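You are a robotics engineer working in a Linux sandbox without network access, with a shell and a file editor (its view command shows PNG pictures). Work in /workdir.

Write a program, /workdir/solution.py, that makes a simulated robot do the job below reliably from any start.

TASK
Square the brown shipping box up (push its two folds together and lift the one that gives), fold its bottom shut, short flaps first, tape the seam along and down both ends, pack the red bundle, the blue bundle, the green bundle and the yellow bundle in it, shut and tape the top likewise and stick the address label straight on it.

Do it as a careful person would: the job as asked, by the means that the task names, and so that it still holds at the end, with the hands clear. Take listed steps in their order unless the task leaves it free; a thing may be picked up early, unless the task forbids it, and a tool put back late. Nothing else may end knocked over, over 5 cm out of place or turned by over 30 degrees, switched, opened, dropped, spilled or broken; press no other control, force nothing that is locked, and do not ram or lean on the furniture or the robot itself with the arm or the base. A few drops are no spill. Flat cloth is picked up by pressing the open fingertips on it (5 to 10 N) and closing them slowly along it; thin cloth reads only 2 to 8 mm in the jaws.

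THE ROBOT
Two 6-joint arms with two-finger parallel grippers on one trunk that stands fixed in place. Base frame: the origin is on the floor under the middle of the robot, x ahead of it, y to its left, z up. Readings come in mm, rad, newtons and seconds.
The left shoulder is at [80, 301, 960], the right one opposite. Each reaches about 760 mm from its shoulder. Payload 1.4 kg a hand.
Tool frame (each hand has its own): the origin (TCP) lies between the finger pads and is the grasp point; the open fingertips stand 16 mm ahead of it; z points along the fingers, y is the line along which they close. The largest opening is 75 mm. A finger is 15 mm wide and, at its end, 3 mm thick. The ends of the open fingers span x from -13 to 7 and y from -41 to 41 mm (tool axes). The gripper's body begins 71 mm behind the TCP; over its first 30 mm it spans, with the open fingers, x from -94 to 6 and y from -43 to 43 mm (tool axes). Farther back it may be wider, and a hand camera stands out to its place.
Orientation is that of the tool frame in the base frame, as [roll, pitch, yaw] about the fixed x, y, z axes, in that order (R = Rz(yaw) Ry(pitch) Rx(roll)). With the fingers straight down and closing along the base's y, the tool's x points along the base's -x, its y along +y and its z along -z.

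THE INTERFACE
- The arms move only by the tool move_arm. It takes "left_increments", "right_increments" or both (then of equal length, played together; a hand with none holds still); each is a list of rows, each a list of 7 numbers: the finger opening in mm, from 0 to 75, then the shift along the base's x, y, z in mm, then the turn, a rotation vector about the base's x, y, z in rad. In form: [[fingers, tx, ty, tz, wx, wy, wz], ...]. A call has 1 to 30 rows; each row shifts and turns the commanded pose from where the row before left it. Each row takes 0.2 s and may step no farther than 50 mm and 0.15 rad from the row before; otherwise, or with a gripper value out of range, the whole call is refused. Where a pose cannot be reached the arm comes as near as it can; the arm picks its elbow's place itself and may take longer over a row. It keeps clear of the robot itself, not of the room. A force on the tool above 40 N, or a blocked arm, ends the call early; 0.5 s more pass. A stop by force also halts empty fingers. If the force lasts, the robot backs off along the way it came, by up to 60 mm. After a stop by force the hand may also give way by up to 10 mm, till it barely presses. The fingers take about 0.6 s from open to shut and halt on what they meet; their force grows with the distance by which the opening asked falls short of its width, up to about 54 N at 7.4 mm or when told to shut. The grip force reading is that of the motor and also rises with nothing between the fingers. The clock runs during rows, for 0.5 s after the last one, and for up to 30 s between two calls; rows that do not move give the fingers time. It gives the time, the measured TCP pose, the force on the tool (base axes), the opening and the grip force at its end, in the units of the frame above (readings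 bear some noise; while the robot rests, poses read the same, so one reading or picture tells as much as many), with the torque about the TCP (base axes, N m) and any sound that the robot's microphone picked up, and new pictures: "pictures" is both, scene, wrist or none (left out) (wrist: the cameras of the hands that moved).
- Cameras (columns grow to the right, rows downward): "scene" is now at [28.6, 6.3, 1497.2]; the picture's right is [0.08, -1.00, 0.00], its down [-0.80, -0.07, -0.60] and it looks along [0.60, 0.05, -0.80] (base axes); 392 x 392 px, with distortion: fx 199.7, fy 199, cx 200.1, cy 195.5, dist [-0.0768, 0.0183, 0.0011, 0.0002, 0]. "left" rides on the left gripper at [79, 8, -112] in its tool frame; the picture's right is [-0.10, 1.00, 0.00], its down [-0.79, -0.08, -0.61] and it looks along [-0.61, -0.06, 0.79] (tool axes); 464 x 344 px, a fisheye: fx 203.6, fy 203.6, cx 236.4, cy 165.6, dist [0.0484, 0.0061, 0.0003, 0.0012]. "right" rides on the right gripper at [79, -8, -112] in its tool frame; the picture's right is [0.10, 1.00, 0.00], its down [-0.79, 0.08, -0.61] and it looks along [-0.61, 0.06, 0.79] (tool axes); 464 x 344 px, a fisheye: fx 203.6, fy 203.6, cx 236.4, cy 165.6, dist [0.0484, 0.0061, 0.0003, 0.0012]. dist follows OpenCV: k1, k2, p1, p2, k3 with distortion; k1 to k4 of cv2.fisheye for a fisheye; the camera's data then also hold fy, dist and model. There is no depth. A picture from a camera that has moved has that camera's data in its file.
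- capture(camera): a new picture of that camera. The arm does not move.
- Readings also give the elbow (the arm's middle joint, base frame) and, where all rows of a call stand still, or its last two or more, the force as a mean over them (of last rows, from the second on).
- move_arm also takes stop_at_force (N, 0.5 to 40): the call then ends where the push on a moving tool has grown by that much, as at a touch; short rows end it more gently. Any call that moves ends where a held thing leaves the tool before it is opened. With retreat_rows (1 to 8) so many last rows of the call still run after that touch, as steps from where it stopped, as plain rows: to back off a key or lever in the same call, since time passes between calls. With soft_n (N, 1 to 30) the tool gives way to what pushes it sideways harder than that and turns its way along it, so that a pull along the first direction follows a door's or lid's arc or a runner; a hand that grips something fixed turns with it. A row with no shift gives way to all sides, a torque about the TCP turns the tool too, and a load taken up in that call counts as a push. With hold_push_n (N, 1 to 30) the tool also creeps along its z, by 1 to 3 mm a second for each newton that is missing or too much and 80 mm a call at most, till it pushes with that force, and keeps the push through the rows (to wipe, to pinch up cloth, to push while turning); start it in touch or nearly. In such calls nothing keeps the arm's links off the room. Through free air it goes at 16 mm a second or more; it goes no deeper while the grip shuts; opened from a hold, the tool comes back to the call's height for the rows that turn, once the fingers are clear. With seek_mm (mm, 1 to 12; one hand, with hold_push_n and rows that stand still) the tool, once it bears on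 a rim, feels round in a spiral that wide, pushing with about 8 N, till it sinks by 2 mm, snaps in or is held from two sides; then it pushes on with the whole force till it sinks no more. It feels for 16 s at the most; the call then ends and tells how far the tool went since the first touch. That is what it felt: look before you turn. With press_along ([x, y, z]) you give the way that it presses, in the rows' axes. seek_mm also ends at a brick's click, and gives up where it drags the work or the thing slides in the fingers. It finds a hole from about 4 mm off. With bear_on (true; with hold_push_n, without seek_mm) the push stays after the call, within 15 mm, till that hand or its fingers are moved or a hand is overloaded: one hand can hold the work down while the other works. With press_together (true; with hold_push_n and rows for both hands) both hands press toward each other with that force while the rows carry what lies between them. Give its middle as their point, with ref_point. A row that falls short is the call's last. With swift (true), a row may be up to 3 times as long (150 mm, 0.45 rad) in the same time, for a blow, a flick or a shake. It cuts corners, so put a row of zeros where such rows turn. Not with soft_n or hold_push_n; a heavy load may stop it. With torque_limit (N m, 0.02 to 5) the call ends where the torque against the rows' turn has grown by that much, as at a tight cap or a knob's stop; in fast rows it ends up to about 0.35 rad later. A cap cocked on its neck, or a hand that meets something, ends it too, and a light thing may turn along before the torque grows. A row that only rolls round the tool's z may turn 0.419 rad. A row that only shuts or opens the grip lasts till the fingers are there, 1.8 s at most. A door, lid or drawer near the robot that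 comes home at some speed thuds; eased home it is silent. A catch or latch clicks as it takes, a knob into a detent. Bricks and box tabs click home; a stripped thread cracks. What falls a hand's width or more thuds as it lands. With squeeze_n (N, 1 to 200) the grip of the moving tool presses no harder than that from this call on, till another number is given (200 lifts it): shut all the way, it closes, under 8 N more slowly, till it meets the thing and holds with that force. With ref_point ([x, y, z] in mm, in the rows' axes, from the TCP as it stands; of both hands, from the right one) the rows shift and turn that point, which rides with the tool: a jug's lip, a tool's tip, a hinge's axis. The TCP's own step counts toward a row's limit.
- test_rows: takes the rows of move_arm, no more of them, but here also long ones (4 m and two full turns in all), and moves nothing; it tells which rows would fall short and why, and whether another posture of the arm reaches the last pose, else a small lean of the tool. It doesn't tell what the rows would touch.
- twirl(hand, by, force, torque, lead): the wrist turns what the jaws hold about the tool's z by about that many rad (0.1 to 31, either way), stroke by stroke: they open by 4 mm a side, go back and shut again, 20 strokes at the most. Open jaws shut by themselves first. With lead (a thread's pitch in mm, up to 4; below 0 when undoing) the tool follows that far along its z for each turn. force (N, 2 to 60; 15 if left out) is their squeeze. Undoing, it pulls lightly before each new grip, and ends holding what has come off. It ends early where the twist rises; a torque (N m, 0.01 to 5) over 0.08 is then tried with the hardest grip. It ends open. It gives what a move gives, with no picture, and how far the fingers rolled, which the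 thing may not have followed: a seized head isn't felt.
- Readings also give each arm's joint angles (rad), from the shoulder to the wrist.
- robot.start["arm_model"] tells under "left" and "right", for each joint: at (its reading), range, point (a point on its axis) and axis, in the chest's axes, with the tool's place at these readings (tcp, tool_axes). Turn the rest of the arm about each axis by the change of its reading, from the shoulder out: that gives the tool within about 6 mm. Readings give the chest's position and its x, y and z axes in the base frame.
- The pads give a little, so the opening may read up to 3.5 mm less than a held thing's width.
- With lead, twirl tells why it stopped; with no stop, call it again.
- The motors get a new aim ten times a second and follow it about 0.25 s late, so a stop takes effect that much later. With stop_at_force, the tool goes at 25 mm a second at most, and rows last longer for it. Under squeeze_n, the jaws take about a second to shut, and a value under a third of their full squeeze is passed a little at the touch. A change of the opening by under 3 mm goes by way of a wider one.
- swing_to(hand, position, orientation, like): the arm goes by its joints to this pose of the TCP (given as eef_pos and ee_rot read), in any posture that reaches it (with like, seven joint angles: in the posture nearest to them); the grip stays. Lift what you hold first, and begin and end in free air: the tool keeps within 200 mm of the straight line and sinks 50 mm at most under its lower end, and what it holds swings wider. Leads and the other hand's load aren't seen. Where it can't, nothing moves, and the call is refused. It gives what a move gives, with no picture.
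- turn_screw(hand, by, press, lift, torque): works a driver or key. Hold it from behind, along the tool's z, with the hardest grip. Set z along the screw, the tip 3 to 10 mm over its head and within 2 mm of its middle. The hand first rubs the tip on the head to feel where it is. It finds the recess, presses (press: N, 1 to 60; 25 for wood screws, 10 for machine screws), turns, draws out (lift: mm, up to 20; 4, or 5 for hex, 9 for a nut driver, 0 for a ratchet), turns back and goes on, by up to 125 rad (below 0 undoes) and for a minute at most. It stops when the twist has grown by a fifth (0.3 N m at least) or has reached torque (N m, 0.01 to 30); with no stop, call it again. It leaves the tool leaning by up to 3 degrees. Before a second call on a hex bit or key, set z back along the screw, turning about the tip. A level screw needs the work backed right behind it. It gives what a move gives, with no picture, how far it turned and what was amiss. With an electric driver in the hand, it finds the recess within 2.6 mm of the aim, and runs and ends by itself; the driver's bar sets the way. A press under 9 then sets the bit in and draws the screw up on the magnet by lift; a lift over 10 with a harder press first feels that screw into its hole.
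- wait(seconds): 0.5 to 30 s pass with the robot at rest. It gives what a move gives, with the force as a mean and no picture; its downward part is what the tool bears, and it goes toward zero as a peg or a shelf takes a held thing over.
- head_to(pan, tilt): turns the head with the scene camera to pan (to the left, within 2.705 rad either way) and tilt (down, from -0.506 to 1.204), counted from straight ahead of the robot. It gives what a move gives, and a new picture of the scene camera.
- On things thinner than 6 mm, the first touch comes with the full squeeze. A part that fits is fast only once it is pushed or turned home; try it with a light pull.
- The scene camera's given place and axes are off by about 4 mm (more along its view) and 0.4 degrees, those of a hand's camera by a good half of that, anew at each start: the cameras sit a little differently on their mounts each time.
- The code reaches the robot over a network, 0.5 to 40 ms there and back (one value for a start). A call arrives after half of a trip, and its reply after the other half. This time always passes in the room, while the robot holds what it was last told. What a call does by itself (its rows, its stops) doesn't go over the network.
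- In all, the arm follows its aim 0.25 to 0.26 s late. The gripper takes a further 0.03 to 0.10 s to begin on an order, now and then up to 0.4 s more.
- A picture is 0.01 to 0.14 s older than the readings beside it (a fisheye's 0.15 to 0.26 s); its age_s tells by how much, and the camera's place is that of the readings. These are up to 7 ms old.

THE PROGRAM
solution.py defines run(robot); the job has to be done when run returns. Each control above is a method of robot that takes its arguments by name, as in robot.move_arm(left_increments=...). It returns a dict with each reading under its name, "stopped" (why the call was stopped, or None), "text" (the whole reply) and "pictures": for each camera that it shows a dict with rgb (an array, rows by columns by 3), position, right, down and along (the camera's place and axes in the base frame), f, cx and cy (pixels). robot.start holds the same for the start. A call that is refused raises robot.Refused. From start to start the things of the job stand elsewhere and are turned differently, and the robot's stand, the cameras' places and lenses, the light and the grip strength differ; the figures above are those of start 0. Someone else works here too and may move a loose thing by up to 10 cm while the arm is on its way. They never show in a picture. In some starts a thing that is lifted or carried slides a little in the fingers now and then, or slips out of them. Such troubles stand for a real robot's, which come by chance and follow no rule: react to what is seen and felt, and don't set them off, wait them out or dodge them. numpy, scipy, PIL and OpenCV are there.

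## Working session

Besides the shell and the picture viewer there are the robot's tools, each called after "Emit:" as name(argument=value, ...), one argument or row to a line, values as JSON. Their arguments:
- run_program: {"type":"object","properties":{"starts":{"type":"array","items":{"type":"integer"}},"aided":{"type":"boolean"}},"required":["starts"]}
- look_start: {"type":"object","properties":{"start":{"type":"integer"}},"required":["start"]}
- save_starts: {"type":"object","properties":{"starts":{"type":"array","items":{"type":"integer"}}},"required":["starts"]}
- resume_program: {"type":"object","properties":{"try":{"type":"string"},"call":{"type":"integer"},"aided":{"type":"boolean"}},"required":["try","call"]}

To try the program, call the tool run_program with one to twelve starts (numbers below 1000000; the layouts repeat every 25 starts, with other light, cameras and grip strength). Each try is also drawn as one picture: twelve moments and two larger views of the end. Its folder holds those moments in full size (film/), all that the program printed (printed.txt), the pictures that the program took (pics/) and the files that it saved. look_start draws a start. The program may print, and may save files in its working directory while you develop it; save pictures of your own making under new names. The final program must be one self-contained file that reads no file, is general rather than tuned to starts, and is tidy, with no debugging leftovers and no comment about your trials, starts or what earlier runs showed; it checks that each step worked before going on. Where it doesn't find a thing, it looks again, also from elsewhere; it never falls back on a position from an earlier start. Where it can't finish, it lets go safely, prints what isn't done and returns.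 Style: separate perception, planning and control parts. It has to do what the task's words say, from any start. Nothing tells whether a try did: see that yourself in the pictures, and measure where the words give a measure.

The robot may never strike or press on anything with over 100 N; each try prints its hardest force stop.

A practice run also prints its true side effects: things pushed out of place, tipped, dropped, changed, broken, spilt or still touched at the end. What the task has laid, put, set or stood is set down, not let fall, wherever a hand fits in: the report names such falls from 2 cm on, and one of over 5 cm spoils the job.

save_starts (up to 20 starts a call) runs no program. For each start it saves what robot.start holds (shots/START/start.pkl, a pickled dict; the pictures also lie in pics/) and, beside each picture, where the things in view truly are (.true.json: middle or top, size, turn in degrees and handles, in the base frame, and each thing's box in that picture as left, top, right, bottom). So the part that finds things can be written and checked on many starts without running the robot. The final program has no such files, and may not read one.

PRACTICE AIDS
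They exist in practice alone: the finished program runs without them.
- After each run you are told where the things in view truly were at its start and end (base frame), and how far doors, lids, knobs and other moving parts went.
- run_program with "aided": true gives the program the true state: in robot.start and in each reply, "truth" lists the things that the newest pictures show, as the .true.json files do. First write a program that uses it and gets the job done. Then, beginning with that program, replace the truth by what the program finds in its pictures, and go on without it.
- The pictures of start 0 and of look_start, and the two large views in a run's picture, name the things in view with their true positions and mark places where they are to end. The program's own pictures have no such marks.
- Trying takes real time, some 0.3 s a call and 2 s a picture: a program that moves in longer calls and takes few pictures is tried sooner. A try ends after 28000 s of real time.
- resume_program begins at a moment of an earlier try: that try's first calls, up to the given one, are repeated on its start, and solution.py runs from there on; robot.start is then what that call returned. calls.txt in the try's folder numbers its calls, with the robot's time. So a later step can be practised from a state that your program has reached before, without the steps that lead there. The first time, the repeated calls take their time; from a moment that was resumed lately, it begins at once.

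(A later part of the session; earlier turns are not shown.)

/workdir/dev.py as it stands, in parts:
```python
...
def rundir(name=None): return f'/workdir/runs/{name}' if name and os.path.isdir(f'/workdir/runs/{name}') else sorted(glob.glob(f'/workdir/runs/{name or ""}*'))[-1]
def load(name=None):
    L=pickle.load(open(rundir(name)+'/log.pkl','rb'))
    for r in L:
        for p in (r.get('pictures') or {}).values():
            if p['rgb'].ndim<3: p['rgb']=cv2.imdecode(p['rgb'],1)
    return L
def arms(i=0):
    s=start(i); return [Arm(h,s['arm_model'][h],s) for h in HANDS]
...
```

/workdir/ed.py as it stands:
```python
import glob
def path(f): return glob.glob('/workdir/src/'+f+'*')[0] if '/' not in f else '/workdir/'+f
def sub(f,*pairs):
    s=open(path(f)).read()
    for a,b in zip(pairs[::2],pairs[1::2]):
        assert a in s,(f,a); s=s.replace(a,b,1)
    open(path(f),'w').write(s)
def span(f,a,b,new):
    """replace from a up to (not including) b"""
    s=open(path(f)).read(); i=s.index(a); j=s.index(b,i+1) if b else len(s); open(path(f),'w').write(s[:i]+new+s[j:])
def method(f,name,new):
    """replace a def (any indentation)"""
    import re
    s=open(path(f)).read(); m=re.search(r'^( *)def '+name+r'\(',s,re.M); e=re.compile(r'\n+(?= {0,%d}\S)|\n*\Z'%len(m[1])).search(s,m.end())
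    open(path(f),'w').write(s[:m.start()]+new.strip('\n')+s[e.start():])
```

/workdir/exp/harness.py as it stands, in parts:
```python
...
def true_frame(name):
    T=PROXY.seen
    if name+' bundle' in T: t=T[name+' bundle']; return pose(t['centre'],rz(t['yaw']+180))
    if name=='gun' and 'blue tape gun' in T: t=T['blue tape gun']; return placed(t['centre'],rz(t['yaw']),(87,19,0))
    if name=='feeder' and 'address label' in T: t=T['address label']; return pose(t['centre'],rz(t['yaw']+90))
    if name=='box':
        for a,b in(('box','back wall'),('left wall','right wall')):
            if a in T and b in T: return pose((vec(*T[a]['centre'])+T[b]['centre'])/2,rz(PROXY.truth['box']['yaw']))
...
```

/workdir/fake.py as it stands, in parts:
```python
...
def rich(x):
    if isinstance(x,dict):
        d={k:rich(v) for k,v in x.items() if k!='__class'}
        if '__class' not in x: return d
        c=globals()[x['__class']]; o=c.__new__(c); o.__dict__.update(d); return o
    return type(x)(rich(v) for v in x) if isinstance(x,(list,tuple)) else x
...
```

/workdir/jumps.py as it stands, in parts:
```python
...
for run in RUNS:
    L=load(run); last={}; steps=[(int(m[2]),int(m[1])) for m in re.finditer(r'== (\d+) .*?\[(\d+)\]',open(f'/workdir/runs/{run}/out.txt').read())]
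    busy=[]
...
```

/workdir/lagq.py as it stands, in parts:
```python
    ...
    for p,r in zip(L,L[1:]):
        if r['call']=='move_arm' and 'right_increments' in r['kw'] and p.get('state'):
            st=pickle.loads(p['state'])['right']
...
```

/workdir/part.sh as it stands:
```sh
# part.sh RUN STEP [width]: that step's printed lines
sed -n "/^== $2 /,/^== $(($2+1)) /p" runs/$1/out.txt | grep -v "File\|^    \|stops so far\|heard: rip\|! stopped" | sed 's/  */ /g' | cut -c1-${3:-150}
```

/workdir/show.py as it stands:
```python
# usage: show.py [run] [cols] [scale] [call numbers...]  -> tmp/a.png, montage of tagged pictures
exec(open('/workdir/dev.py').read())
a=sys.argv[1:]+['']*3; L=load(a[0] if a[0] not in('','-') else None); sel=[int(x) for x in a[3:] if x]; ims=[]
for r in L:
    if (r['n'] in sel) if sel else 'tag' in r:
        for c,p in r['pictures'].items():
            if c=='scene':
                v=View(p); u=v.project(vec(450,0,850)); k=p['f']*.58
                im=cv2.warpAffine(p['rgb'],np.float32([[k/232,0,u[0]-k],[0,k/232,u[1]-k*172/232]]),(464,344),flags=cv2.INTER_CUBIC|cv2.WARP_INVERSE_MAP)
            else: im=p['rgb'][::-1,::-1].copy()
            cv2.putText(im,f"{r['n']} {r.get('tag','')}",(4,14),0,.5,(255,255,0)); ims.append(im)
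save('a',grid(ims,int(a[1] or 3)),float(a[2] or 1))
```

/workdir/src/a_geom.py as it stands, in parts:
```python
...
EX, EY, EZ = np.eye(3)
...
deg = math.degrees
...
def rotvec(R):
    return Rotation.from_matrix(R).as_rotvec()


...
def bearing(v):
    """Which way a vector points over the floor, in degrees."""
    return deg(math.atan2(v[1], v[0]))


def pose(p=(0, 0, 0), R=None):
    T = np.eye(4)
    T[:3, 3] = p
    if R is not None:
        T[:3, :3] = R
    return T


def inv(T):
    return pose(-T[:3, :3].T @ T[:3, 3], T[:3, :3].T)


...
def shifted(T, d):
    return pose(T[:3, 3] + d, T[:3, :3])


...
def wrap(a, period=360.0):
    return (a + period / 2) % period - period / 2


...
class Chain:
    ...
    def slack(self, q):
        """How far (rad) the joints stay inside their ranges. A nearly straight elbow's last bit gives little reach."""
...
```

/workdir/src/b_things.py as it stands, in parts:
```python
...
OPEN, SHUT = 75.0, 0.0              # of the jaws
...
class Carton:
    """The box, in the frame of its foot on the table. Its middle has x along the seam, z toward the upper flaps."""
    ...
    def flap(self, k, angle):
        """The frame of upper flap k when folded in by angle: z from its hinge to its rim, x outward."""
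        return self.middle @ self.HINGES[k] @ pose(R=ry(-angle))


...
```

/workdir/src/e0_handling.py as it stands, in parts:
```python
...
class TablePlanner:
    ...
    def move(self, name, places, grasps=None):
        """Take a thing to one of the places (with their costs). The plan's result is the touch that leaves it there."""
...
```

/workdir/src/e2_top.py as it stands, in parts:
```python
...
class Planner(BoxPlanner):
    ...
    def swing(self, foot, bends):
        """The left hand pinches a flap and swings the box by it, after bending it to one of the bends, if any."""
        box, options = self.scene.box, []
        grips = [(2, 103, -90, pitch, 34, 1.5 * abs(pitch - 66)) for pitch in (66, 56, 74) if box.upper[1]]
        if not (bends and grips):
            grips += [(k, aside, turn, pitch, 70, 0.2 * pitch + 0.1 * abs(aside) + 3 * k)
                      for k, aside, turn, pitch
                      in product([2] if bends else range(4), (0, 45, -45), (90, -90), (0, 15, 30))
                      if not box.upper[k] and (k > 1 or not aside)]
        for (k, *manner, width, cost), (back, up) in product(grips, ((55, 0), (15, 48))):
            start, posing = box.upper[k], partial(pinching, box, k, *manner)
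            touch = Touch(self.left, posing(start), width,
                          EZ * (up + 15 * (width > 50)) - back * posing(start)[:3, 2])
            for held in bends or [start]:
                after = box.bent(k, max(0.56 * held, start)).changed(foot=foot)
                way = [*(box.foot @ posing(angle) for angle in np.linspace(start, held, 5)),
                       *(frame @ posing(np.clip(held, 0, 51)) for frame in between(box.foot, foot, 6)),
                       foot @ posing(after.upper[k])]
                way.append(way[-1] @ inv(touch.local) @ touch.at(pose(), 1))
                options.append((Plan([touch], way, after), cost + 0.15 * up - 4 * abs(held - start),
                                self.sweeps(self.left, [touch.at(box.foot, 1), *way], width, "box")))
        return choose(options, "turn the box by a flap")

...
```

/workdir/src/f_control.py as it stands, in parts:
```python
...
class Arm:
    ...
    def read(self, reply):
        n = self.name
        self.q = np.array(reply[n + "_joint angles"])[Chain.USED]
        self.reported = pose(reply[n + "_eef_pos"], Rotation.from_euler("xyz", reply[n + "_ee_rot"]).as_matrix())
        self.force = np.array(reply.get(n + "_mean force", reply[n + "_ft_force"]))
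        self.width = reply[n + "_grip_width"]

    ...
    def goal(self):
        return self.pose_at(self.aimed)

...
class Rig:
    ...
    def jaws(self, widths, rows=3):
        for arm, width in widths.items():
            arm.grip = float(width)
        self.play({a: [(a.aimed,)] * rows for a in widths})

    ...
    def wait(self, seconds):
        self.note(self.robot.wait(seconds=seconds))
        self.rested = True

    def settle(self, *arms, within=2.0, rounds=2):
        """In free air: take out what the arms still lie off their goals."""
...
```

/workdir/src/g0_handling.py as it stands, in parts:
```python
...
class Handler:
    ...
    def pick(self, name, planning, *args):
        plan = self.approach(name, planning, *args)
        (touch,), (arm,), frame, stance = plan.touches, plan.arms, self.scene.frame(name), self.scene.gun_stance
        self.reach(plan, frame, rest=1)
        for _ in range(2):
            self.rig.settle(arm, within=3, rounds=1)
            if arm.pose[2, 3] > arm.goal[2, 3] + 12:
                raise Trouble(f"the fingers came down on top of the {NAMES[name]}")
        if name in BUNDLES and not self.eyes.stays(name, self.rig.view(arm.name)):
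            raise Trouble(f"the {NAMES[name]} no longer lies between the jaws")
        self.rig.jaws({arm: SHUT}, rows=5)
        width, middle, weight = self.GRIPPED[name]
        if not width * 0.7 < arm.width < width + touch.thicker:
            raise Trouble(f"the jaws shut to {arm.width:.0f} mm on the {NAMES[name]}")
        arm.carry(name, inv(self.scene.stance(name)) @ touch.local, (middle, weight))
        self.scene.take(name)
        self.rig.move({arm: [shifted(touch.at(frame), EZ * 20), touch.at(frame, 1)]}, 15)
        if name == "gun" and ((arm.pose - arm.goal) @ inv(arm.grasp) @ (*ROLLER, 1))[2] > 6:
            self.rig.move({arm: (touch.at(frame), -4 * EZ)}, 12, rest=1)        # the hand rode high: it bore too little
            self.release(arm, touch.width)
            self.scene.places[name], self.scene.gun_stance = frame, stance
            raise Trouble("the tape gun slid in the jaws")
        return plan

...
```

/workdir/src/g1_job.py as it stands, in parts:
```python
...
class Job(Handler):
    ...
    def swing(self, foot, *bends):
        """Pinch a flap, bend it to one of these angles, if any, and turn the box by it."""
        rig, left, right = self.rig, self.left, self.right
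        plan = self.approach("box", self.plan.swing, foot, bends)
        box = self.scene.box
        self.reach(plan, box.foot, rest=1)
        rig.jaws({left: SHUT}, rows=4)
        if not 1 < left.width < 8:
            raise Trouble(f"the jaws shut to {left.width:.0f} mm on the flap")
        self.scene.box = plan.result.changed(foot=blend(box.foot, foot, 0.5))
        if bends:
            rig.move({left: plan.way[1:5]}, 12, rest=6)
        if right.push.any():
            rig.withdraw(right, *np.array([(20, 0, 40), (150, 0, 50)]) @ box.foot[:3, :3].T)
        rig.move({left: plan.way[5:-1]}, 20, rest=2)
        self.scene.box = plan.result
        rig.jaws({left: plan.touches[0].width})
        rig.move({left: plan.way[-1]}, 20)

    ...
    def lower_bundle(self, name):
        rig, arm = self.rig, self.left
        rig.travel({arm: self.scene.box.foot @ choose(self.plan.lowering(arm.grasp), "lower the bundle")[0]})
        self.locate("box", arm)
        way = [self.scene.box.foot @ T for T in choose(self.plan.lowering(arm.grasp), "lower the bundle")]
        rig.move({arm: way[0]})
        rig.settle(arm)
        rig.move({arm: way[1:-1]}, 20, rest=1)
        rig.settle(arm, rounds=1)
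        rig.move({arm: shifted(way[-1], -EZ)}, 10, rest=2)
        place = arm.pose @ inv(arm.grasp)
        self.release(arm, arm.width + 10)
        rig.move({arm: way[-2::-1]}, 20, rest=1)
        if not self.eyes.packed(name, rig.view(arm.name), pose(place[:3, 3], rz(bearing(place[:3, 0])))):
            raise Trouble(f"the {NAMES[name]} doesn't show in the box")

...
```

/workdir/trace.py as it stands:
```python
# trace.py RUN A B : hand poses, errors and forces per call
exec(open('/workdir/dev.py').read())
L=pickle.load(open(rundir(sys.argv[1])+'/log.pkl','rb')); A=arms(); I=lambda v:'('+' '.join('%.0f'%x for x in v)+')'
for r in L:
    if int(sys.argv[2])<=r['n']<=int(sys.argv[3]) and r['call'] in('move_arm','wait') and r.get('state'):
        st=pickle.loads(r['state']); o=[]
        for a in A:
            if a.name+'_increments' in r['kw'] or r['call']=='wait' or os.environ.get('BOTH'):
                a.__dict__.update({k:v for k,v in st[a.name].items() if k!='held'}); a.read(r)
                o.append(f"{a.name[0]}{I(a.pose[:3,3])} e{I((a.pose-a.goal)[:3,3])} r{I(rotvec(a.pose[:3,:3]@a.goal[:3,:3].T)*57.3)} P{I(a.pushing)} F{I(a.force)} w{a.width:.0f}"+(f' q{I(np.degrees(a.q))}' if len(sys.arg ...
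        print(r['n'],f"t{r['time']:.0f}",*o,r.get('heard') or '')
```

```bash
cd /workdir && sh part.sh 080_start146 13; python3 trace.py 080_start146 718 732; python3 show.py 080_start146 2 1.5 707 708 | tail -1; sh part.sh 080_start149 11 | tail -22; python3 trace.py 080_start149 522 530
```

```text
== 13 sticking the label on [687] t=1071
[688] see1 box [462 24] -26 moved0 tilt90
[689] see1 box [462 24] -26 moved0 tilt90
[691] see1 box [462 24] -26 moved1 err[-8 -1 1] kb90 kt90 fb90 ft90 lb90 lt90 rb90 rt91 tilt90
[700] see1 box [468 91] -0 moved4 err[-8 -3 0] kb90 kt90 fb90 ft90 lb90 lt90 rb90 rt91 tilt90
[701] see1 feeder NOT FOUND 
[707] see2 feeder [ 548 -408] -29 moved0 err[-9 -3 0] 
 [712] STOP stopped in row 1 (right hand): the force on the tool passed its limit at 40 N (the readings are from after the stop); the commanded pose i
Trying again: the robot stopped a move (stopped in row 1 (right hand): the force on the tool passed its limit at 40 N (the readings are from after the
[718] see1 box [469 92] 0 moved1 tilt90
[719] see1 feeder [ 556 -411] -25 moved8 err[-13 -3 1] 
[723] see2 feeder [ 558 -411] -26 moved2 err[-11 -3 0] 
[736] see1 box [469 92] 0 moved0 err[-8 -2 0] kb90 kt90 ft90 lb90 lt90 lw88 rt91 tilt90
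[754] see1 box [468 91] 0 moved1 tilt90
[756] t=1184.4 13: box[479.0, 7.0, 792.0] yaw180.0 tilt90
== 14 putting the tape gun back [756] t=1184
720 t1121 r(478 -398 846) e(-2 -0 -3) r(-0 1 0) P(0 0 0) F(-0 0 1) w49 
722 t1122 l(199 559 999) e(-2 -1 -1) r(-0 0 0) P(0 0 0) F(0 1 1) w75 r(480 -399 849) e(0 -1 -1) r(-0 0 -0) P(0 0 0) F(0 -1 2) w49 
724 t1123 r(480 -398 848) e(-2 -0 -1) r(0 0 0) P(0 0 0) F(-2 0 2) w49 
725 t1124 r(481 -398 848) e(-2 -0 -1) r(0 0 -0) P(0 0 0) F(-2 -0 1) w49 
726 t1125 r(481 -396 848) e(-1 1 -1) r(0 0 0) P(0 0 0) F(-2 1 0) w49 
727 t1127 r(510 -396 831) e(1 1 3) r(-0 -0 -0) P(0 0 0) F(-3 0 2) w49 
728 t1128 r(510 -396 830) e(1 1 2) r(-0 -0 -0) P(0 0 0) F(-3 1 1) w49 
729 t1128 r(513 -400 832) e(4 -2 4) r(-0 -1 -0) P(0 0 0) F(-3 2 1) w49 
730 t1130 r(508 -397 825) e(-1 1 -3) r(-0 1 1) P(0 0 0) F(-6 1 2) w8 
731 t1134 r(511 -399 938) e(2 -1 -0) r(-1 0 -1) P(0 0 0) F(-1 0 -3) w0 
[501] see1 box [458 -6] -76 moved2 err[-2 -4 2] fb90 lb90 lw88 rb90 tilt90
[508] see1 box [460 -7] -77 moved2 err[ 0 -5 1] kb90 fb90 lb90 lt105 lw88 rt91 tilt90
[510] see1 box [460 -8] -77 moved1 err[ 0 -6 1] kb90 fb90 lb90 lt104 lw88 rt91 tilt90
[520] see1 box [435 21] -29 moved1 err[-3 -2 -1] kb90 kt32 fb90 lt82 lw88 rb90 rt90 tilt90
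[521] see1 box [434 21] -28 moved1 err[-4 -2 0] kb90 kt32 fb90 lt82 lw88 rb90 rt90 tilt90
[523] see1 box [434 20] -28 moved2 err[-4 -3 0] kb90 kt32 fb90 lt82 lw88 rb90 rt90 tilt90
[529] see1 box [436 13] -31 moved7 err[-5 -4 -2] kb90 kt42 fb90 lt84 lw88 rb90 rt90 tilt90
Trying again: a long flap jams.
[535] see1 box [438 14] -28 moved2 tilt90
[536] see1 box [438 14] -29 moved0 tilt90
[538] see1 box [438 15] -28 moved0 err[-3 -2 1] kb90 kt40 fb90 lt88 rb90 rt90 tilt90
[547] see1 box [474 0] -73 moved17 err[-5 -4 1] kb90 kt30 fb90 lb90 lt87 rb90 rt90 tilt90
[549] see1 box [474 0] -73 moved0 err[-5 -4 1] kb90 kt30 fb90 lb90 lt87 lw88 rt90 tilt90
[556] see1 box [477 2] -73 moved4 err[-2 -5 3] kb90 kt30 fb90 lb90 lt105 lw88 rb90 rt90 tilt90
[558] see1 box [477 2] -73 moved1 err[-3 -5 3] kb90 kt30 fb90 lb90 lt105 lw88 rb90 rt90 tilt90
[567] see1 box [438 21] -29 moved3 err[-3 -3 0] kb90 kt37 lb90 lt83 lw88 rb90 rt90 tilt90
[568] see1 box [438 21] -30 moved0 err[-3 -3 -1] kb90 kt37 lb90 lt83 lw88 rb90 rt90 tilt90
[570] see1 box [437 19] -29 moved2 err[-3 -4 0] kb90 kt37 fb90 lt83 lw88 rb90 rt90 tilt90
[576] see1 box [437 21] -29 moved1 err[-2 -2 0] kb90 kt89 fb90 lb90 lt90 rb90 rt90 tilt90
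[579] see1 box [437 21] -27 moved0 err[-2 -1 2] kb90 kt90 fb90 ft90 lb90 lt90 rb90 rt90 tilt90
[582] t=902.0 11: kbf=90 ktf=53 kw=92 box[400.0, -55.0, 792.0] yaw151.0 tilt90 fbf=90 ftf=51 ltf=89 lw=88 rbf=90 rtf=90 rw=88
== 12 taping the top [582] t=902
522 t804 l(488 135 910) e(-2 3 -0) r(1 0 0) P(0 0 0) F(1 -0 2) w75 r(364 -106 899) e(1 -4 -3) r(-0 0 -0) P(0 0 0) F(4 2 -0) w0 
524 t804 l(489 132 911) e(-0 0 0) r(0 -0 0) P(0 0 0) F(2 0 2) w75 r(364 -108 900) e(1 -3 -2) r(-0 0 -0) P(0 0 0) F(3 0 -0) w0 
525 t805 r(364 -106 903) e(1 -2 0) r(0 -0 -0) P(0 0 0) F(3 2 -1) w0 
526 t806 r(363 -105 903) e(0 -1 0) r(0 -0 -0) P(0 0 0) F(2 -0 -1) w0 
527 t807 l(474 109 896) e(-2 4 1) r(0 0 0) P(0 0 0) F(5 2 2) w75 r(378 -73 910) e(-1 1 3) r(0 -0 0) P(0 0 0) F(-4 -4 1) w0 
528 t810 l(470 95 880) e(8 15 34) r(-2 -1 2) P(-0 -0 -8) F(-4 13 24) w75 
530 t812 l(505 140 913) e(7 -1 7) r(-0 -2 1) P(0 0 0) F(-2 0 -1) w75 
```

```bash
cd /workdir && for d in runs/079_start* runs/080_start*; do echo "$(basename $d) $(sh part.sh $(basename $d) 11 | grep -o "kt[0-9]* .*lt[0-9]*.*" | head -3 | tail -1 | grep -o "[klrf]t[0-9]\+" | tr '\n' ' ')"; done; cat flapsat.py
```

```text
079_start110 kt34 lt83 rt90 lt90 
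079_start112 kt36 lt83 rt90 lt90 
079_start131 kt34 lt83 rt90 lt90 
079_start28 
079_start38 kt34 lt83 rt92 lt90 
079_start40 kt37 lt83 rt90 lt90 
079_start45 kt34 lt83 rt90 lt90 
079_start47 kt38 lt84 rt90 lt90 
079_start51 kt34 lt83 rt89 lt90 
079_start58 kt38 lt84 rt89 lt90 
079_start71 kt38 lt84 rt88 lt90 
079_start79 kt32 lt82 rt92 lt90 
080_start140 kt37 lt83 rt90 lt90 
080_start141 kt37 lt83 rt91 lt90 
080_start142 kt35 lt83 rt90 lt90 
080_start143 kt39 lt84 rt89 lt90 
080_start144 kt35 lt83 rt90 lt90 
080_start145 kt37 lt83 rt90 lt90 
080_start146 kt39 lt84 rt91 lt90 
080_start147 kt39 lt84 rt90 lt90 
080_start148 kt34 lt83 rt89 lt90 
080_start149 kt32 lt82 rt90 lt90 
080_start150 kt35 lt83 rt90 lt90 
080_start152 kt38 lt84 rt89 lt90 
# flapsat.py RUN A B : true angles of the upper flaps (far, near, left, right), shear and box pose at each scene picture
exec(open('/workdir/dev.py').read())
from fake import rich
L=pickle.load(open(rundir(sys.argv[1])+'/log.pkl','rb'))
for r in L:
    if r['call']=='capture' and int(sys.argv[2])<=r['n']<=int(sys.argv[3]) and r.get('state'):
        box=rich(pickle.loads(r['state']))['scene']['box']; T={t['name'].replace('brown shipping box','').strip():t for t in r['truth']}
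        end='top' if box.lower==Carton.SHUT else 'bottom'; fl={}
        for k,t in T.items():
            if end+' flap' in k:
                p=apply(inv(box.foot),t['pivot']); fl[(0 if p[0]>0 else 1) if k[0] in 'lr' else (2 if p[1]>0 else 3)]=t['now']
        c=[(vec(*T[a]['centre'])+T[b]['centre'])/2 for a,b in(('','back wall'),('left wall','right wall')) if a in T and b in T]
        print(r['n'],*r['pictures'],[fl.get(k) for k in range(4)],'shear',[T[k]['now'] for k in('left wall','right wall') if k in T][:1],*c[:1],T.get('') and (wrap(T['']['yaw'],180),T['']['tilt']),'model',box.foot[:2,3].round(),round(box.yaw),[(k[:3],apply(inv(box.foot),t['centre']).round().astype(int).tolist()) for k,t in T.items() if 'bundle' in k and len(sys.argv)>4 and np.hypot(*(box.foot[:2,3]-t['centre'][:2]))<150])
```

```bash
cd /workdir && cat > tuck.py <<'EOF'
import sys; runs=sys.argv[1:]
exec(open('/workdir/jb.py').read())
I=lambda v:'('+' '.join('%.0f'%x for x in v)+')'
for run in runs:
    L=load(run); A=arms(); prev=None; n=0
    for i,r in enumerate(L):
        if r['call']=='move_arm' and r.get('state') and 'left_increments' in r['kw'] and 1<r['left_grip_width']<8 and L[i-1]['call']=='move_arm' and 1<L[i-1]['left_grip_width']<8 and L[i-2].get('left_grip_width',0)>10:
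            st=rich(pickle.loads(r['state'])); box=st['scene']['box']
            if box.upper[2]<30: continue
            b0=rich(pickle.loads(L[i-1]['state']))['scene']['box']
            a=A[0]; a.__dict__.update(st['left']); a.read(r)
            P=inv(b0.foot@b0.flap(2,0))
            def ang(T): o,s,u=(P@T)[:3,3]; return deg(math.atan2(-o,u)),math.hypot(o,u),s
            fl=None
            for x in L[i:]:
                if x['call']=='capture':
                    end='top' if box.lower==Carton.SHUT else 'bottom'
                    fl={t['name'].split()[3][0]:t['now'] for t in x['truth'] if end+' flap' in t['name']}; break
            print(run,r['n'],end[0],'held %.0f'%(box.upper[2]/.56),'tcp',I(ang(a.pose)),'rot',I(P[:3,:3]@rotvec(a.pose[:3,:3]@a.goal[:3,:3].T)*57.3),'F',I(P[:3,:3]@a.force),'w%.1f'%a.width,'q',I(np.degrees(a.q)),'slack %.0f'%deg(a.chain.slack(a.aimed)),'yaw %.0f'%b0.yaw,fl)
EOF
python3 tuck.py $(ls runs | grep "^08\|^079") | sort -k3,3 -s
```

```text
079_start110 166 b held 72 tcp (39 24 62) rot (0 1 -1) F (0 -0 4) w2.6 q (18 17 148 -67 52 -79) slack 21 yaw -53 {'l': 90.9, 'b': 39.5, 'f': -0.5, 'r': 90.5}
079_start112 195 b held 72 tcp (40 27 63) rot (0 2 -1) F (1 1 4) w2.8 q (16 19 145 -64 50 -77) slack 23 yaw -52 {'l': 88.3, 'b': 39.3, 'f': -1.1, 'r': 91.3}
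079_start131 189 b held 72 tcp (33 26 60) rot (0 2 -1) F (0 1 5) w2.8 q (18 18 145 -67 50 -76) slack 19 yaw -53 {'l': 89.2, 'b': 39.1, 'f': -1.4, 'r': 90.2}
079_start28 145 b held 72 tcp (37 24 58) rot (0 1 -1) F (1 0 3) w2.6 q (18 18 146 -67 52 -80) slack 21 yaw -53 {'l': 90.5, 'b': 39.7, 'f': 0.3, 'r': 88.9}
079_start28 206 b held 91 tcp (62 82 71) rot (0 -0 -1) F (2 2 0) w2.7 q (56 -5 149 -34 137 -39) slack 26 yaw -34 {'l': 90.3, 'b': 52.0, 'f': 49.0, 'r': 89.0}
079_start38 142 b held 72 tcp (36 22 65) rot (0 1 -0) F (1 0 3) w2.5 q (17 17 147 -67 51 -80) slack 20 yaw -52 {'l': 90.0, 'b': 39.6, 'f': 0.1, 'r': 91.1}
079_start40 217 b held 72 tcp (36 22 65) rot (0 2 -1) F (1 0 3) w2.5 q (16 19 145 -63 50 -79) slack 24 yaw -53 {'l': 87.3, 'b': 39.5, 'f': 0.0, 'r': 92.6}
079_start45 175 b held 72 tcp (38 26 65) rot (-0 1 -1) F (1 1 4) w2.9 q (19 16 149 -67 54 -78) slack 20 yaw -52 {'l': 91.0, 'b': 39.7, 'f': 0.2, 'r': 89.8}
079_start47 194 b held 72 tcp (39 26 61) rot (-0 1 -1) F (1 1 4) w2.7 q (18 20 144 -63 52 -81) slack 25 yaw -52 {'l': 91.4, 'b': 39.4, 'f': -1.2, 'r': 90.0}
079_start51 165 b held 72 tcp (56 34 36) rot (0 1 -1) F (0 1 4) w3.0 q (17 18 145 -68 49 -78) slack 19 yaw -52 {'l': 90.0, 'b': 39.6, 'f': -0.8, 'r': 90.7}
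079_start58 241 b held 72 tcp (29 24 60) rot (-0 1 -2) F (1 2 4) w2.7 q (14 22 141 -60 46 -77) slack 28 yaw -54 {'l': 84.7, 'b': 39.8, 'f': -1.5, 'r': 93.4}
079_start71 178 b held 72 tcp (46 30 62) rot (0 2 -1) F (0 1 5) w2.6 q (17 20 143 -63 52 -76) slack 23 yaw -52 {'l': 89.5, 'b': 39.1, 'f': -1.4, 'r': 90.1}
079_start79 184 b held 72 tcp (42 26 65) rot (0 2 -1) F (0 1 4) w2.5 q (17 18 145 -69 50 -75) slack 19 yaw -53 {'l': 89.4, 'b': 39.5, 'f': -0.6, 'r': 90.8}
080_start140 188 b held 72 tcp (39 25 60) rot (0 2 -1) F (0 1 5) w2.6 q (18 20 143 -63 52 -78) slack 24 yaw -53 {'l': 91.7, 'b': 39.4, 'f': -1.4, 'r': 89.5}
080_start141 156 b held 72 tcp (43 27 66) rot (-0 2 -1) F (1 1 5) w2.8 q (16 19 144 -64 49 -77) slack 24 yaw -52 {'l': 89.5, 'b': 39.3, 'f': -1.4, 'r': 90.3}
080_start142 177 b held 72 tcp (37 24 64) rot (0 2 -1) F (1 1 5) w3.0 q (16 16 148 -68 50 -75) slack 19 yaw -53 {'l': 90.1, 'b': 39.1, 'f': -1.4, 'r': 89.9}
080_start143 202 b held 72 tcp (40 24 66) rot (0 1 -1) F (0 0 3) w2.6 q (18 20 144 -63 54 -80) slack 24 yaw -52 {'l': 88.3, 'b': 39.5, 'f': 0.4, 'r': 91.8}
080_start144 138 b held 72 tcp (28 25 55) rot (-0 2 -1) F (1 2 7) w2.9 q (17 20 142 -64 48 -73) slack 23 yaw -54 {'l': 89.2, 'b': 38.7, 'f': -1.4, 'r': 89.2}
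080_start145 173 b held 72 tcp (41 24 61) rot (-0 1 -1) F (1 0 4) w2.4 q (18 18 146 -67 53 -79) slack 22 yaw -52 {'l': 91.2, 'b': 39.8, 'f': -1.4, 'r': 90.1}
080_start146 164 b held 72 tcp (41 27 65) rot (0 2 -1) F (1 1 4) w2.8 q (15 21 140 -61 48 -77) slack 26 yaw -53 {'l': 88.5, 'b': 39.4, 'f': -1.1, 'r': 92.0}
080_start147 191 b held 72 tcp (35 26 59) rot (0 2 -1) F (1 1 4) w2.9 q (17 20 143 -61 50 -81) slack 26 yaw -53 {'l': 91.2, 'b': 39.0, 'f': -1.4, 'r': 88.6}
080_start148 159 b held 72 tcp (37 26 63) rot (0 2 -1) F (0 1 5) w2.8 q (17 17 148 -67 51 -79) slack 20 yaw -52 {'l': 91.0, 'b': 39.4, 'f': -1.4, 'r': 90.5}
080_start149 181 b held 72 tcp (37 27 63) rot (0 2 -1) F (0 1 6) w2.9 q (19 13 151 -71 54 -78) slack 16 yaw -52 {'l': 89.2, 'b': 38.7, 'f': -1.4, 'r': 90.0}
080_start150 169 b held 72 tcp (34 24 60) rot (-0 1 -0) F (1 0 3) w2.6 q (17 16 149 -68 52 -73) slack 19 yaw -53 {'l': 91.1, 'b': 39.7, 'f': 0.1, 'r': 91.0}
080_start152 214 b held 72 tcp (42 26 58) rot (0 2 -1) F (1 0 4) w2.6 q (19 20 144 -62 54 -76) slack 25 yaw -52 {'l': 90.7, 'b': 39.3, 'f': -1.4, 'r': 88.9}
079_start110 511 t held 66 tcp (38 32 65) rot (-0 1 -1) F (0 2 4) w2.9 q (19 35 149 -84 52 -76) slack 4 yaw -52 {'r': 90.0, 'b': 34.5, 'f': -0.2, 'l': 82.7}
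079_start112 569 t held 69 tcp (41 32 63) rot (-0 1 -1) F (2 2 4) w2.5 q (18 39 145 -84 52 -75) slack 4 yaw -52 {'r': 89.5, 'b': 36.5, 'f': -0.0, 'l': 83.1}
079_start131 499 t held 66 tcp (34 32 61) rot (-0 2 -2) F (1 1 4) w2.7 q (19 36 146 -84 53 -73) slack 3 yaw -52 {'r': 89.7, 'b': 34.5, 'f': 0.2, 'l': 82.7}
079_start38 487 t held 66 tcp (36 33 64) rot (-0 1 -2) F (1 2 4) w2.8 q (18 35 147 -83 52 -75) slack 5 yaw -52 {'r': 92.1, 'b': 34.5, 'f': -0.1, 'l': 82.7}
079_start40 540 t held 69 tcp (40 31 64) rot (0 1 -2) F (1 2 3) w2.8 q (18 39 145 -83 52 -77) slack 5 yaw -52 {'r': 90.3, 'b': 36.8, 'f': -0.3, 'l': 83.2}
079_start45 491 t held 66 tcp (28 32 62) rot (-0 1 -2) F (1 1 4) w2.6 q (18 36 146 -81 53 -75) slack 6 yaw -52 {'r': 89.8, 'b': 34.5, 'f': -0.2, 'l': 82.7}
079_start47 515 t held 72 tcp (37 25 62) rot (-0 1 -2) F (1 2 3) w2.9 q (17 43 142 -83 51 -81) slack 4 yaw -52 {'r': 89.9, 'b': 38.3, 'f': 0.3, 'l': 83.5}
079_start51 553 t held 66 tcp (50 40 38) rot (1 2 -1) F (1 1 3) w2.5 q (19 35 146 -83 52 -74) slack 4 yaw -50 {'r': 89.2, 'b': 34.1, 'f': 0.1, 'l': 82.6}
079_start58 565 t held 72 tcp (36 25 59) rot (-0 1 -2) F (1 0 3) w2.8 q (17 43 141 -83 52 -76) slack 5 yaw -52 {'r': 88.6, 'b': 38.5, 'f': -0.1, 'l': 83.6}
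079_start71 592 t held 72 tcp (16 25 69) rot (-0 3 -3) F (2 2 7) w2.9 q (9 42 138 -78 37 -78) slack 8 yaw -54 {'r': 88.4, 'b': 37.5, 'f': -1.4, 'l': 83.7}
079_start79 552 t held 62 tcp (36 37 63) rot (-1 1 -2) F (1 1 4) w2.6 q (19 32 146 -80 53 -68) slack 8 yaw -52 {'r': 92.2, 'b': 32.4, 'f': -0.1, 'l': 82.1}
079_start79 601 t held 66 tcp (35 31 54) rot (-0 0 -2) F (1 1 3) w2.5 q (21 37 142 -83 59 -70) slack 5 yaw -50 {'r': 92.1, 'b': 40.1, 'f': -1.2, 'l': 83.8}
080_start140 492 t held 69 tcp (40 30 62) rot (-0 1 -2) F (1 1 4) w2.6 q (18 40 143 -82 52 -77) slack 6 yaw -52 {'r': 90.5, 'b': 36.9, 'f': 0.1, 'l': 83.2}
080_start141 493 t held 69 tcp (46 32 67) rot (-1 1 -2) F (1 2 4) w2.8 q (17 40 145 -84 50 -76) slack 5 yaw -52 {'r': 91.4, 'b': 37.0, 'f': -0.2, 'l': 83.3}
080_start142 491 t held 66 tcp (37 32 61) rot (-0 1 -2) F (1 2 4) w2.6 q (18 35 148 -86 53 -71) slack 3 yaw -52 {'r': 90.1, 'b': 34.7, 'f': -0.2, 'l': 82.7}
080_start143 541 t held 72 tcp (49 27 64) rot (0 1 -1) F (1 1 3) w2.6 q (20 43 143 -85 56 -79) slack 3 yaw -52 {'r': 88.6, 'b': 38.6, 'f': -0.3, 'l': 83.6}
080_start144 506 t held 66 tcp (32 31 61) rot (-0 1 -2) F (1 1 4) w2.9 q (17 36 145 -82 50 -70) slack 7 yaw -53 {'r': 90.2, 'b': 34.9, 'f': 0.0, 'l': 82.8}
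080_start145 489 t held 69 tcp (39 29 60) rot (-1 1 -1) F (1 1 4) w2.8 q (18 39 145 -85 52 -77) slack 4 yaw -52 {'r': 89.8, 'b': 37.1, 'f': -0.1, 'l': 83.3}
080_start146 605 t held 72 tcp (48 32 66) rot (-0 1 -2) F (1 1 4) w2.9 q (17 43 142 -85 52 -77) slack 3 yaw -52 {'r': 91.3, 'b': 38.7, 'f': 0.2, 'l': 83.6}
080_start147 520 t held 72 tcp (44 27 61) rot (-0 1 -2) F (1 2 4) w2.9 q (18 43 144 -85 53 -81) slack 2 yaw -51 {'r': 90.3, 'b': 38.8, 'f': 0.0, 'l': 83.6}
080_start148 503 t held 66 tcp (36 32 61) rot (0 1 -1) F (2 1 4) w2.8 q (19 35 148 -83 52 -75) slack 5 yaw -52 {'r': 89.1, 'b': 34.5, 'f': -0.2, 'l': 82.7}
080_start149 515 t held 62 tcp (30 34 61) rot (0 2 -1) F (1 1 4) w2.7 q (19 29 150 -81 54 -72) slack 6 yaw -52 {'r': 90.4, 'b': 31.7, 'f': -0.2, 'l': 81.9}
080_start149 562 t held 62 tcp (17 31 63) rot (0 1 -1) F (1 1 4) w2.7 q (18 30 149 -81 57 -72) slack 6 yaw -50 {'r': 90.1, 'b': 36.9, 'f': 0.2, 'l': 83.2}
080_start150 502 t held 66 tcp (39 34 58) rot (-1 1 -1) F (2 1 4) w2.9 q (19 36 149 -86 54 -69) slack 2 yaw -52 {'r': 90.2, 'b': 35.1, 'f': -0.2, 'l': 82.8}
080_start152 515 t held 72 tcp (42 27 60) rot (0 1 -2) F (1 2 3) w2.9 q (19 42 144 -84 55 -76) slack 2 yaw -52 {'r': 88.6, 'b': 38.3, 'f': -0.3, 'l': 83.5}
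```

```bash
cd /workdir && cat > peel.py <<'EOF'
import sys; runs=sys.argv[1:]
exec(open('/workdir/jb.py').read())
I=lambda v:'('+' '.join('%.0f'%x for x in v)+')'
for run in runs:
    L=load(run); A=arms(); a=A[1]
    for i,r in enumerate(L):
        if r['call']=='move_arm' and r.get('state') and list(r['kw'])==['right_increments'] and len(r['kw']['right_increments'])==5 and r['kw']['right_increments'][0][0]==0 and r['right_grip_width']<15 and L[i-1].get('right_grip_width',0)>28:
            st=rich(pickle.loads(L[i-1]['state'])); F=st['scene']['places']['feeder']
            a.__dict__.update(st['right']); a.read(L[i-1]); G=inv(F)@a.goal; T0=inv(F)@a.pose; w=a.width
            if np.linalg.norm(G[:3,3])>90: continue
            a.read(r); T1=inv(F)@a.pose
            tr=[t for x in L[:i] for t in x.get('truth') or [] if t['name']=='address label'][-1]
            bx=np.median([np.array(eval(m.replace(' ',',').replace(',,',',').replace(',,',',').replace('[,','['))) for m in __import__('re').findall(r'see1 box.*err(\[[^\]]*\])',open(rundir(run)+'/out.txt').read())],axis=0)
            print(run,r['n'],'pitch %.0f turn %.0f'%(deg(math.atan2(-G[2,2],G[0,2])),deg(math.asin(G[1,2]))),'w%.0f>%.1f'%(w,a.width),'e0',I((T0-G)[:3,3]),'jump',I((T1-T0)[:3,3]),'F',I(a.force),'err-boxerr',I(F[:3,:3].T@(F[:3,3]-tr['centre']-bx)),'dyaw %.0f'%wrap(bearing(F[:3,0])-tr['yaw']-90))
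EOF
python3 peel.py $(ls runs | grep "^08\|^07[89]") | sort -k4,4n -s
```

```text
078_start41 627 pitch 15 turn 20 w32>0.4 e0 (0 -1 1) jump (0 0 4) F (0 -1 -1) err-boxerr (1 -1 -1) dyaw 3
078_start44 710 pitch 15 turn 20 w32>0.1 e0 (-2 -0 0) jump (1 -0 3) F (-1 -2 2) err-boxerr (-2 2 -1) dyaw 1
078_start48 607 pitch 15 turn 38 w32>0.0 e0 (2 -2 4) jump (0 -0 -0) F (1 -1 0) err-boxerr (-2 2 -1) dyaw -0
078_start72 603 pitch 15 turn 38 w32>0.2 e0 (1 -1 -1) jump (1 0 0) F (-3 1 3) err-boxerr (-1 -3 0) dyaw 1
079_start112 675 pitch 15 turn 20 w32>0.4 e0 (3 -1 2) jump (1 0 1) F (-1 -1 2) err-boxerr (-1 1 -1) dyaw 0
079_start131 607 pitch 15 turn 38 w32>0.2 e0 (0 -1 -0) jump (1 -1 6) F (-3 -3 -0) err-boxerr (-2 0 -1) dyaw -0
079_start47 650 pitch 15 turn 38 w32>0.1 e0 (2 0 1) jump (0 -0 -0) F (-3 1 3) err-boxerr (-3 0 -1) dyaw -0
079_start51 683 pitch 15 turn 45 w32>0.6 e0 (0 1 1) jump (1 0 1) F (-1 -0 2) err-boxerr (3 -0 -1) dyaw 3
080_start141 600 pitch 15 turn 20 w32>0.3 e0 (-0 1 -0) jump (1 -1 3) F (-0 -2 -2) err-boxerr (3 -1 -1) dyaw 2
080_start142 596 pitch 15 turn 38 w32>0.5 e0 (-1 1 -1) jump (0 0 6) F (-1 -0 2) err-boxerr (1 -0 -1) dyaw -0
080_start144 607 pitch 15 turn 20 w32>0.5 e0 (-2 1 -0) jump (1 -0 3) F (0 -2 2) err-boxerr (-3 1 -1) dyaw 1
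080_start147 646 pitch 15 turn 38 w32>0.3 e0 (0 -1 -1) jump (1 0 1) F (-4 1 3) err-boxerr (-4 -0 -1) dyaw 1
080_start148 610 pitch 15 turn 45 w32>0.1 e0 (-1 2 -1) jump (1 -0 5) F (0 -0 -1) err-boxerr (-2 1 0) dyaw 0
080_start150 611 pitch 15 turn 20 w32>0.2 e0 (2 -3 2) jump (0 1 -0) F (-3 1 3) err-boxerr (-6 1 -0) dyaw -1
080_start152 619 pitch 15 turn 38 w32>0.2 e0 (1 -1 0) jump (1 -1 4) F (-2 0 3) err-boxerr (-7 1 -1) dyaw 1
078_start40 590 pitch 22 turn 38 w37>0.2 e0 (1 1 1) jump (1 -0 4) F (-4 1 4) err-boxerr (-5 0 -1) dyaw 1
078_start46 628 pitch 22 turn 38 w37>0.4 e0 (2 -0 -0) jump (2 0 5) F (-3 -0 2) err-boxerr (-3 -1 -1) dyaw 1
078_start49 581 pitch 22 turn 20 w37>0.3 e0 (-0 1 -0) jump (1 -1 8) F (-3 -1 1) err-boxerr (-1 -1 0) dyaw 2
079_start40 645 pitch 22 turn 38 w36>0.3 e0 (-0 0 -0) jump (2 -0 6) F (-3 -0 3) err-boxerr (-4 -0 -1) dyaw 0
080_start140 595 pitch 22 turn 45 w37>0.3 e0 (2 -0 1) jump (2 -1 3) F (-3 -1 3) err-boxerr (-2 -1 -1) dyaw -0
080_start149 671 pitch 22 turn 20 w36>0.4 e0 (0 4 -1) jump (1 -0 8) F (-2 -0 0) err-boxerr (0 -1 0) dyaw 1
078_start96 686 pitch 28 turn 45 w40>0.0 e0 (2 0 1) jump (2 -0 5) F (-2 0 3) err-boxerr (-3 -1 -1) dyaw -0
079_start38 593 pitch 28 turn 38 w40>0.1 e0 (-1 2 0) jump (3 -1 7) F (-1 -0 -0) err-boxerr (-2 -0 -1) dyaw 0
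079_start58 685 pitch 28 turn 20 w40>0.2 e0 (-0 2 -1) jump (1 -1 10) F (-2 -1 -1) err-boxerr (0 4 -1) dyaw 0
079_start71 703 pitch 28 turn 45 w40>0.4 e0 (1 -0 -0) jump (3 0 6) F (-3 -0 3) err-boxerr (-4 1 -1) dyaw 0
078_start43 625 pitch 35 turn 38 w45>0.3 e0 (3 -1 -0) jump (2 1 5) F (-1 0 3) err-boxerr (-3 -2 0) dyaw -1
079_start79 712 pitch 35 turn 38 w45>0.2 e0 (1 1 1) jump (3 0 7) F (-3 0 3) err-boxerr (-2 0 0) dyaw 0
080_start143 662 pitch 35 turn 30 w45>0.2 e0 (1 -1 0) jump (3 -0 7) F (-5 1 5) err-boxerr (-3 -2 0) dyaw 1
078_start45 584 pitch 42 turn 20 w49>0.3 e0 (3 -1 1) jump (4 -0 10) F (-3 -0 4) err-boxerr (1 -4 -0) dyaw 2
079_start110 618 pitch 42 turn 38 w49>0.0 e0 (1 1 0) jump (8 1 11) F (-3 -1 4) err-boxerr (-2 -3 -1) dyaw -0
079_start45 599 pitch 42 turn 20 w49>0.3 e0 (4 -2 0) jump (5 -0 8) F (-2 -0 3) err-boxerr (1 -3 -1) dyaw 3
080_start145 594 pitch 42 turn -12 w50>0.3 e0 (-1 -1 0) jump (10 4 13) F (-4 5 7) err-boxerr (2 -3 -1) dyaw 1
080_start146 712 pitch 42 turn 20 w49>0.3 e0 (1 1 1) jump (8 0 13) F (-8 1 5) err-boxerr (-0 -1 0) dyaw 0
080_start146 730 pitch 42 turn 20 w49>7.7 e0 (5 -0 4) jump (-6 0 -7) F (-6 1 2) err-boxerr (-2 -2 -1) dyaw 0
```

View /workdir/tmp/a.png

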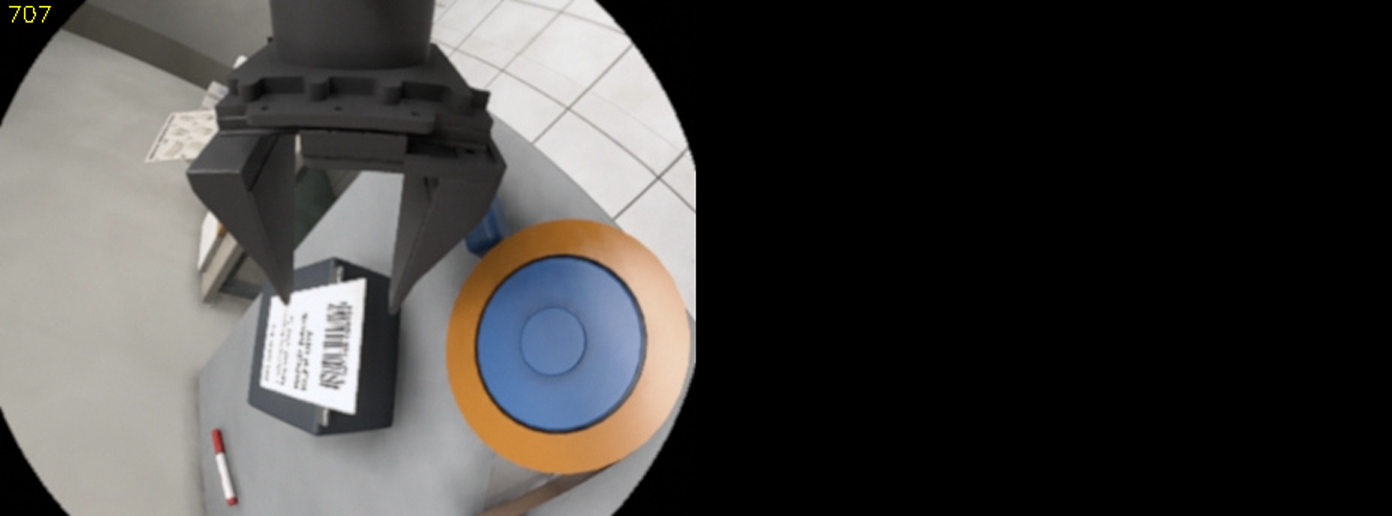

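```bash
cd /workdir && cat > /tmp/e.py <<'EOF'
exec(open('/workdir/ed.py').read())
sub('g1','''        rig.settle(arm)
        rig.jaws({arm: SHUT}, rows=5)
        rig.move({arm: [shifted(arm.goal, EZ * up) for up in (8, 50, 110)]}, 7)
''','''        rig.settle(arm)
        rise, arm.grip = 0.3 * (arm.grip - 30), 26      # so that the upper finger doesn't come down on the feeder
        rig.move({arm: shifted(arm.goal, EZ * rise)}, rest=2)
        rig.jaws({arm: SHUT}, rows=5)
        rig.move({arm: [shifted(arm.goal, EZ * up) for up in (8, 50, 110)]}, 7)
''','''            rig.move({left: plan.way[1:5]}, 12, rest=6)
''','''            rig.move({left: plan.way[1:5]}, 12, rest=6)
            rig.wait(3)     # the crease sets
''')
sub('e2','max(0.56 * held, start)','max(0.58 * held, start)')
sub('g0','''        for _ in range(2):
            self.rig.settle(arm, within=3, rounds=1)
            if arm.pose[2, 3] > arm.goal[2, 3] + 12:
''','''        for rounds, leeway in ((0, 18), (1, 12), (1, 12)):
            self.rig.settle(arm, within=3, rounds=rounds)
            if arm.pose[2, 3] > arm.goal[2, 3] + leeway:
''')
EOF
python3 /tmp/e.py; awk 'length>120' src/*.py; grep -h "Trying again" runs/07[4-9]_*/out.txt runs/07[4-9]_*/printed.txt runs/08*/out.txt 2>/dev/null | sed 's/row [0-9]*//; s/[0-9]\+/N/g' | cut -c1-120 | sort | uniq -c | sort -rn; sh part.sh 079_start71 11; python3 trace.py 079_start71 564 574
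```

```text
      4 Trying again: the robot stopped a move (stopped in  (right hand): the held thing left the tool; the commanded pose is no
      3 Trying again: the robot stopped a move (stopped in  (left hand): the held thing left the tool; the commanded pose is now
      3 Trying again: the robot stopped a move (stopped in  (left hand): the force on the tool passed its limit at N N (the read
      3 Trying again: the box didn't turn with the hands.
      3 Trying again: the blue bundle can't be taken so that it fits into the box.
      3 Trying again: a long flap jams.
      2 Trying again: the robot stopped a move (stopped in  (right hand): the force on the tool passed its limit at N N (the rea
      2 Trying again: the robot stopped a move (stopped in  (right hand): the arm was blocked (hand on something outside); the c
      2 Trying again: the right short flap doesn't fold far enough.
      2 Trying again: the flat box doesn't slide.
      2 Trying again: the fingers came down on top of the blue bundle.
      1 Trying again: the red bundle isn't to be seen.
      1 Trying again: the left short flap doesn't fold far enough.
      1 Trying again: the label is still on its feeder.
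      1 Trying again: the fingers came down on top of the green bundle.
== 11 folding the top shut [541] t=786
[542] see1 box [465 80] -26 moved4 err[ 3 -1 1] fb90 lb90 lw88 tilt90
[544] see1 box [463 79] -25 moved2 err[ 0 -3 2] kb90 lw88 rb90 tilt90
[552] see1 box [465 79] -23 moved4 err[ 1 -2 2] kb90 lw88 rb90 tilt90
[553] see1 box [465 79] -24 moved0 err[ 1 -3 1] kb90 lw88 rb90 tilt90
[555] see1 box [466 82] -25 moved3 err[2 0 0] kb90 fb90 rb90 tilt90
[563] see1 box [473 -6] -76 moved4 err[ 2 -1 2] kb90 fb90 lb90 rb90 tilt90
[565] see1 box [472 -9] -77 moved3 err[ 1 -3 1] fb90 lb90 lw88 rb90 tilt90
Trying again: the right short flap doesn't fold far enough.
[575] see1 box [476 7] -77 moved16 tilt90
[576] see1 box [476 7] -78 moved1 tilt90
[578] see1 box [476 6] -78 moved1 err[ 2 -3 1] kb90 fb90 lb90 lt38 lw88 rb90 rt86 tilt90
[584] see1 box [487 24] -82 moved21 err[ 3 -7 0] kb90 fb90 lb90 lt105 lw88 rb90 rt87 tilt90
[586] see1 box [486 26] -82 moved2 err[ 2 -5 0] kb90 fb90 lb90 lt105 lw88 rb90 rt87 tilt90
[598] see1 box [463 25] -27 moved9 err[-1 -1 0] kb90 kt38 fb90 lt84 lw88 rb90 rt88 tilt90
[599] see1 box [463 25] -27 moved0 err[-1 -1 0] kb90 kt38 fb90 lt84 lw88 rb90 rt88 tilt90
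[601] see1 box [465 23] -27 moved3 err[ 1 -3 0] kb90 kt38 fb90 lt84 lw88 rb90 rt88 tilt90
[607] see1 box [463 20] -26 moved3 err[ 0 -3 1] kb90 kt90 fb90 lb90 lt90 rb90 rt90 tilt90
[610] see1 box [467 23] -24 moved4 err[3 0 3] kb90 kt90 fb90 ft90 lb90 lt90 rb90 rt90 tilt90
[613] t=914.0 11: kbf=90 ktf=53 kw=92 box[427.0, -55.0, 792.0] yaw153.0 tilt90 fbf=90 ftf=51 ltf=89 lw=88 rbf=90 rtf=89 rw=88
== 12 taping the top [613] t=914
564 t823 l(404 161 897) e(1 1 -1) r(0 1 0) P(0 0 0) F(0 2 2) w0 r(485 -184 899) e(1 2 0) r(-1 -0 0) P(0 0 0) F(-4 1 -0) w0 
566 t824 l(410 161 899) e(5 2 1) r(0 -0 1) P(0 0 0) F(-2 0 1) w0 r(475 -185 893) e(-4 4 -5) r(-0 1 1) P(0 0 0) F(4 -1 -1) w0 
567 t825 l(408 160 899) e(3 1 1) r(0 -0 0) P(0 0 0) F(-2 -1 -1) w0 r(479 -191 897) e(0 -2 -2) r(-0 -0 -0) P(0 0 0) F(2 -0 -1) w0 
568 t826 l(408 159 900) e(3 0 1) r(0 -0 -0) P(0 0 0) F(1 1 -0) w0 r(480 -190 900) e(1 -1 1) r(-0 -0 -0) P(0 0 0) F(3 -1 0) w0 
569 t832 l(424 75 801) e(-1 3 1) r(1 1 0) P(-1 3 -2) F(-3 0 2) w0 r(461 -95 875) e(4 -20 31) r(-2 -0 -4) P(0 -2 -7) F(-4 -7 22) w0 
570 t836 l(424 76 801) e(-1 4 1) r(1 1 0) P(-1 3 -2) F(-3 0 2) w0 r(461 -95 875) e(4 -20 31) r(-2 -0 -4) P(0 -2 -7) F(-4 -7 22) w0 
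571 t839 l(431 58 893) e(3 -1 -1) r(1 0 1) P(0 0 0) F(3 -2 1) w0 r(462 -94 876) e(5 -19 29) r(-2 0 -4) P(0 -1 -3) F(2 -5 17) w0 
572 t841 l(428 57 892) e(1 -2 -2) r(0 0 -0) P(0 0 0) F(2 -2 -1) w14 r(466 -87 867) e(9 -12 20) r(-1 -2 -2) P(0 0 0) F(-1 -4 5) w14 
573 t842 l(433 56 955) e(6 -4 2) r(-0 -1 -0) P(0 0 0) F(-1 -0 -2) w14 r(458 -112 894) e(3 1 -0) r(-0 -1 -0) P(0 0 0) F(-1 0 -2) w14 
574 t847 l(201 560 1006) e(1 0 6) r(1 -1 0) P(0 0 0) F(-1 -3 -2) w14 r(198 -562 1002) e(-2 -2 2) r(-1 -0 0) P(0 0 0) F(1 -0 -1) w14 
```

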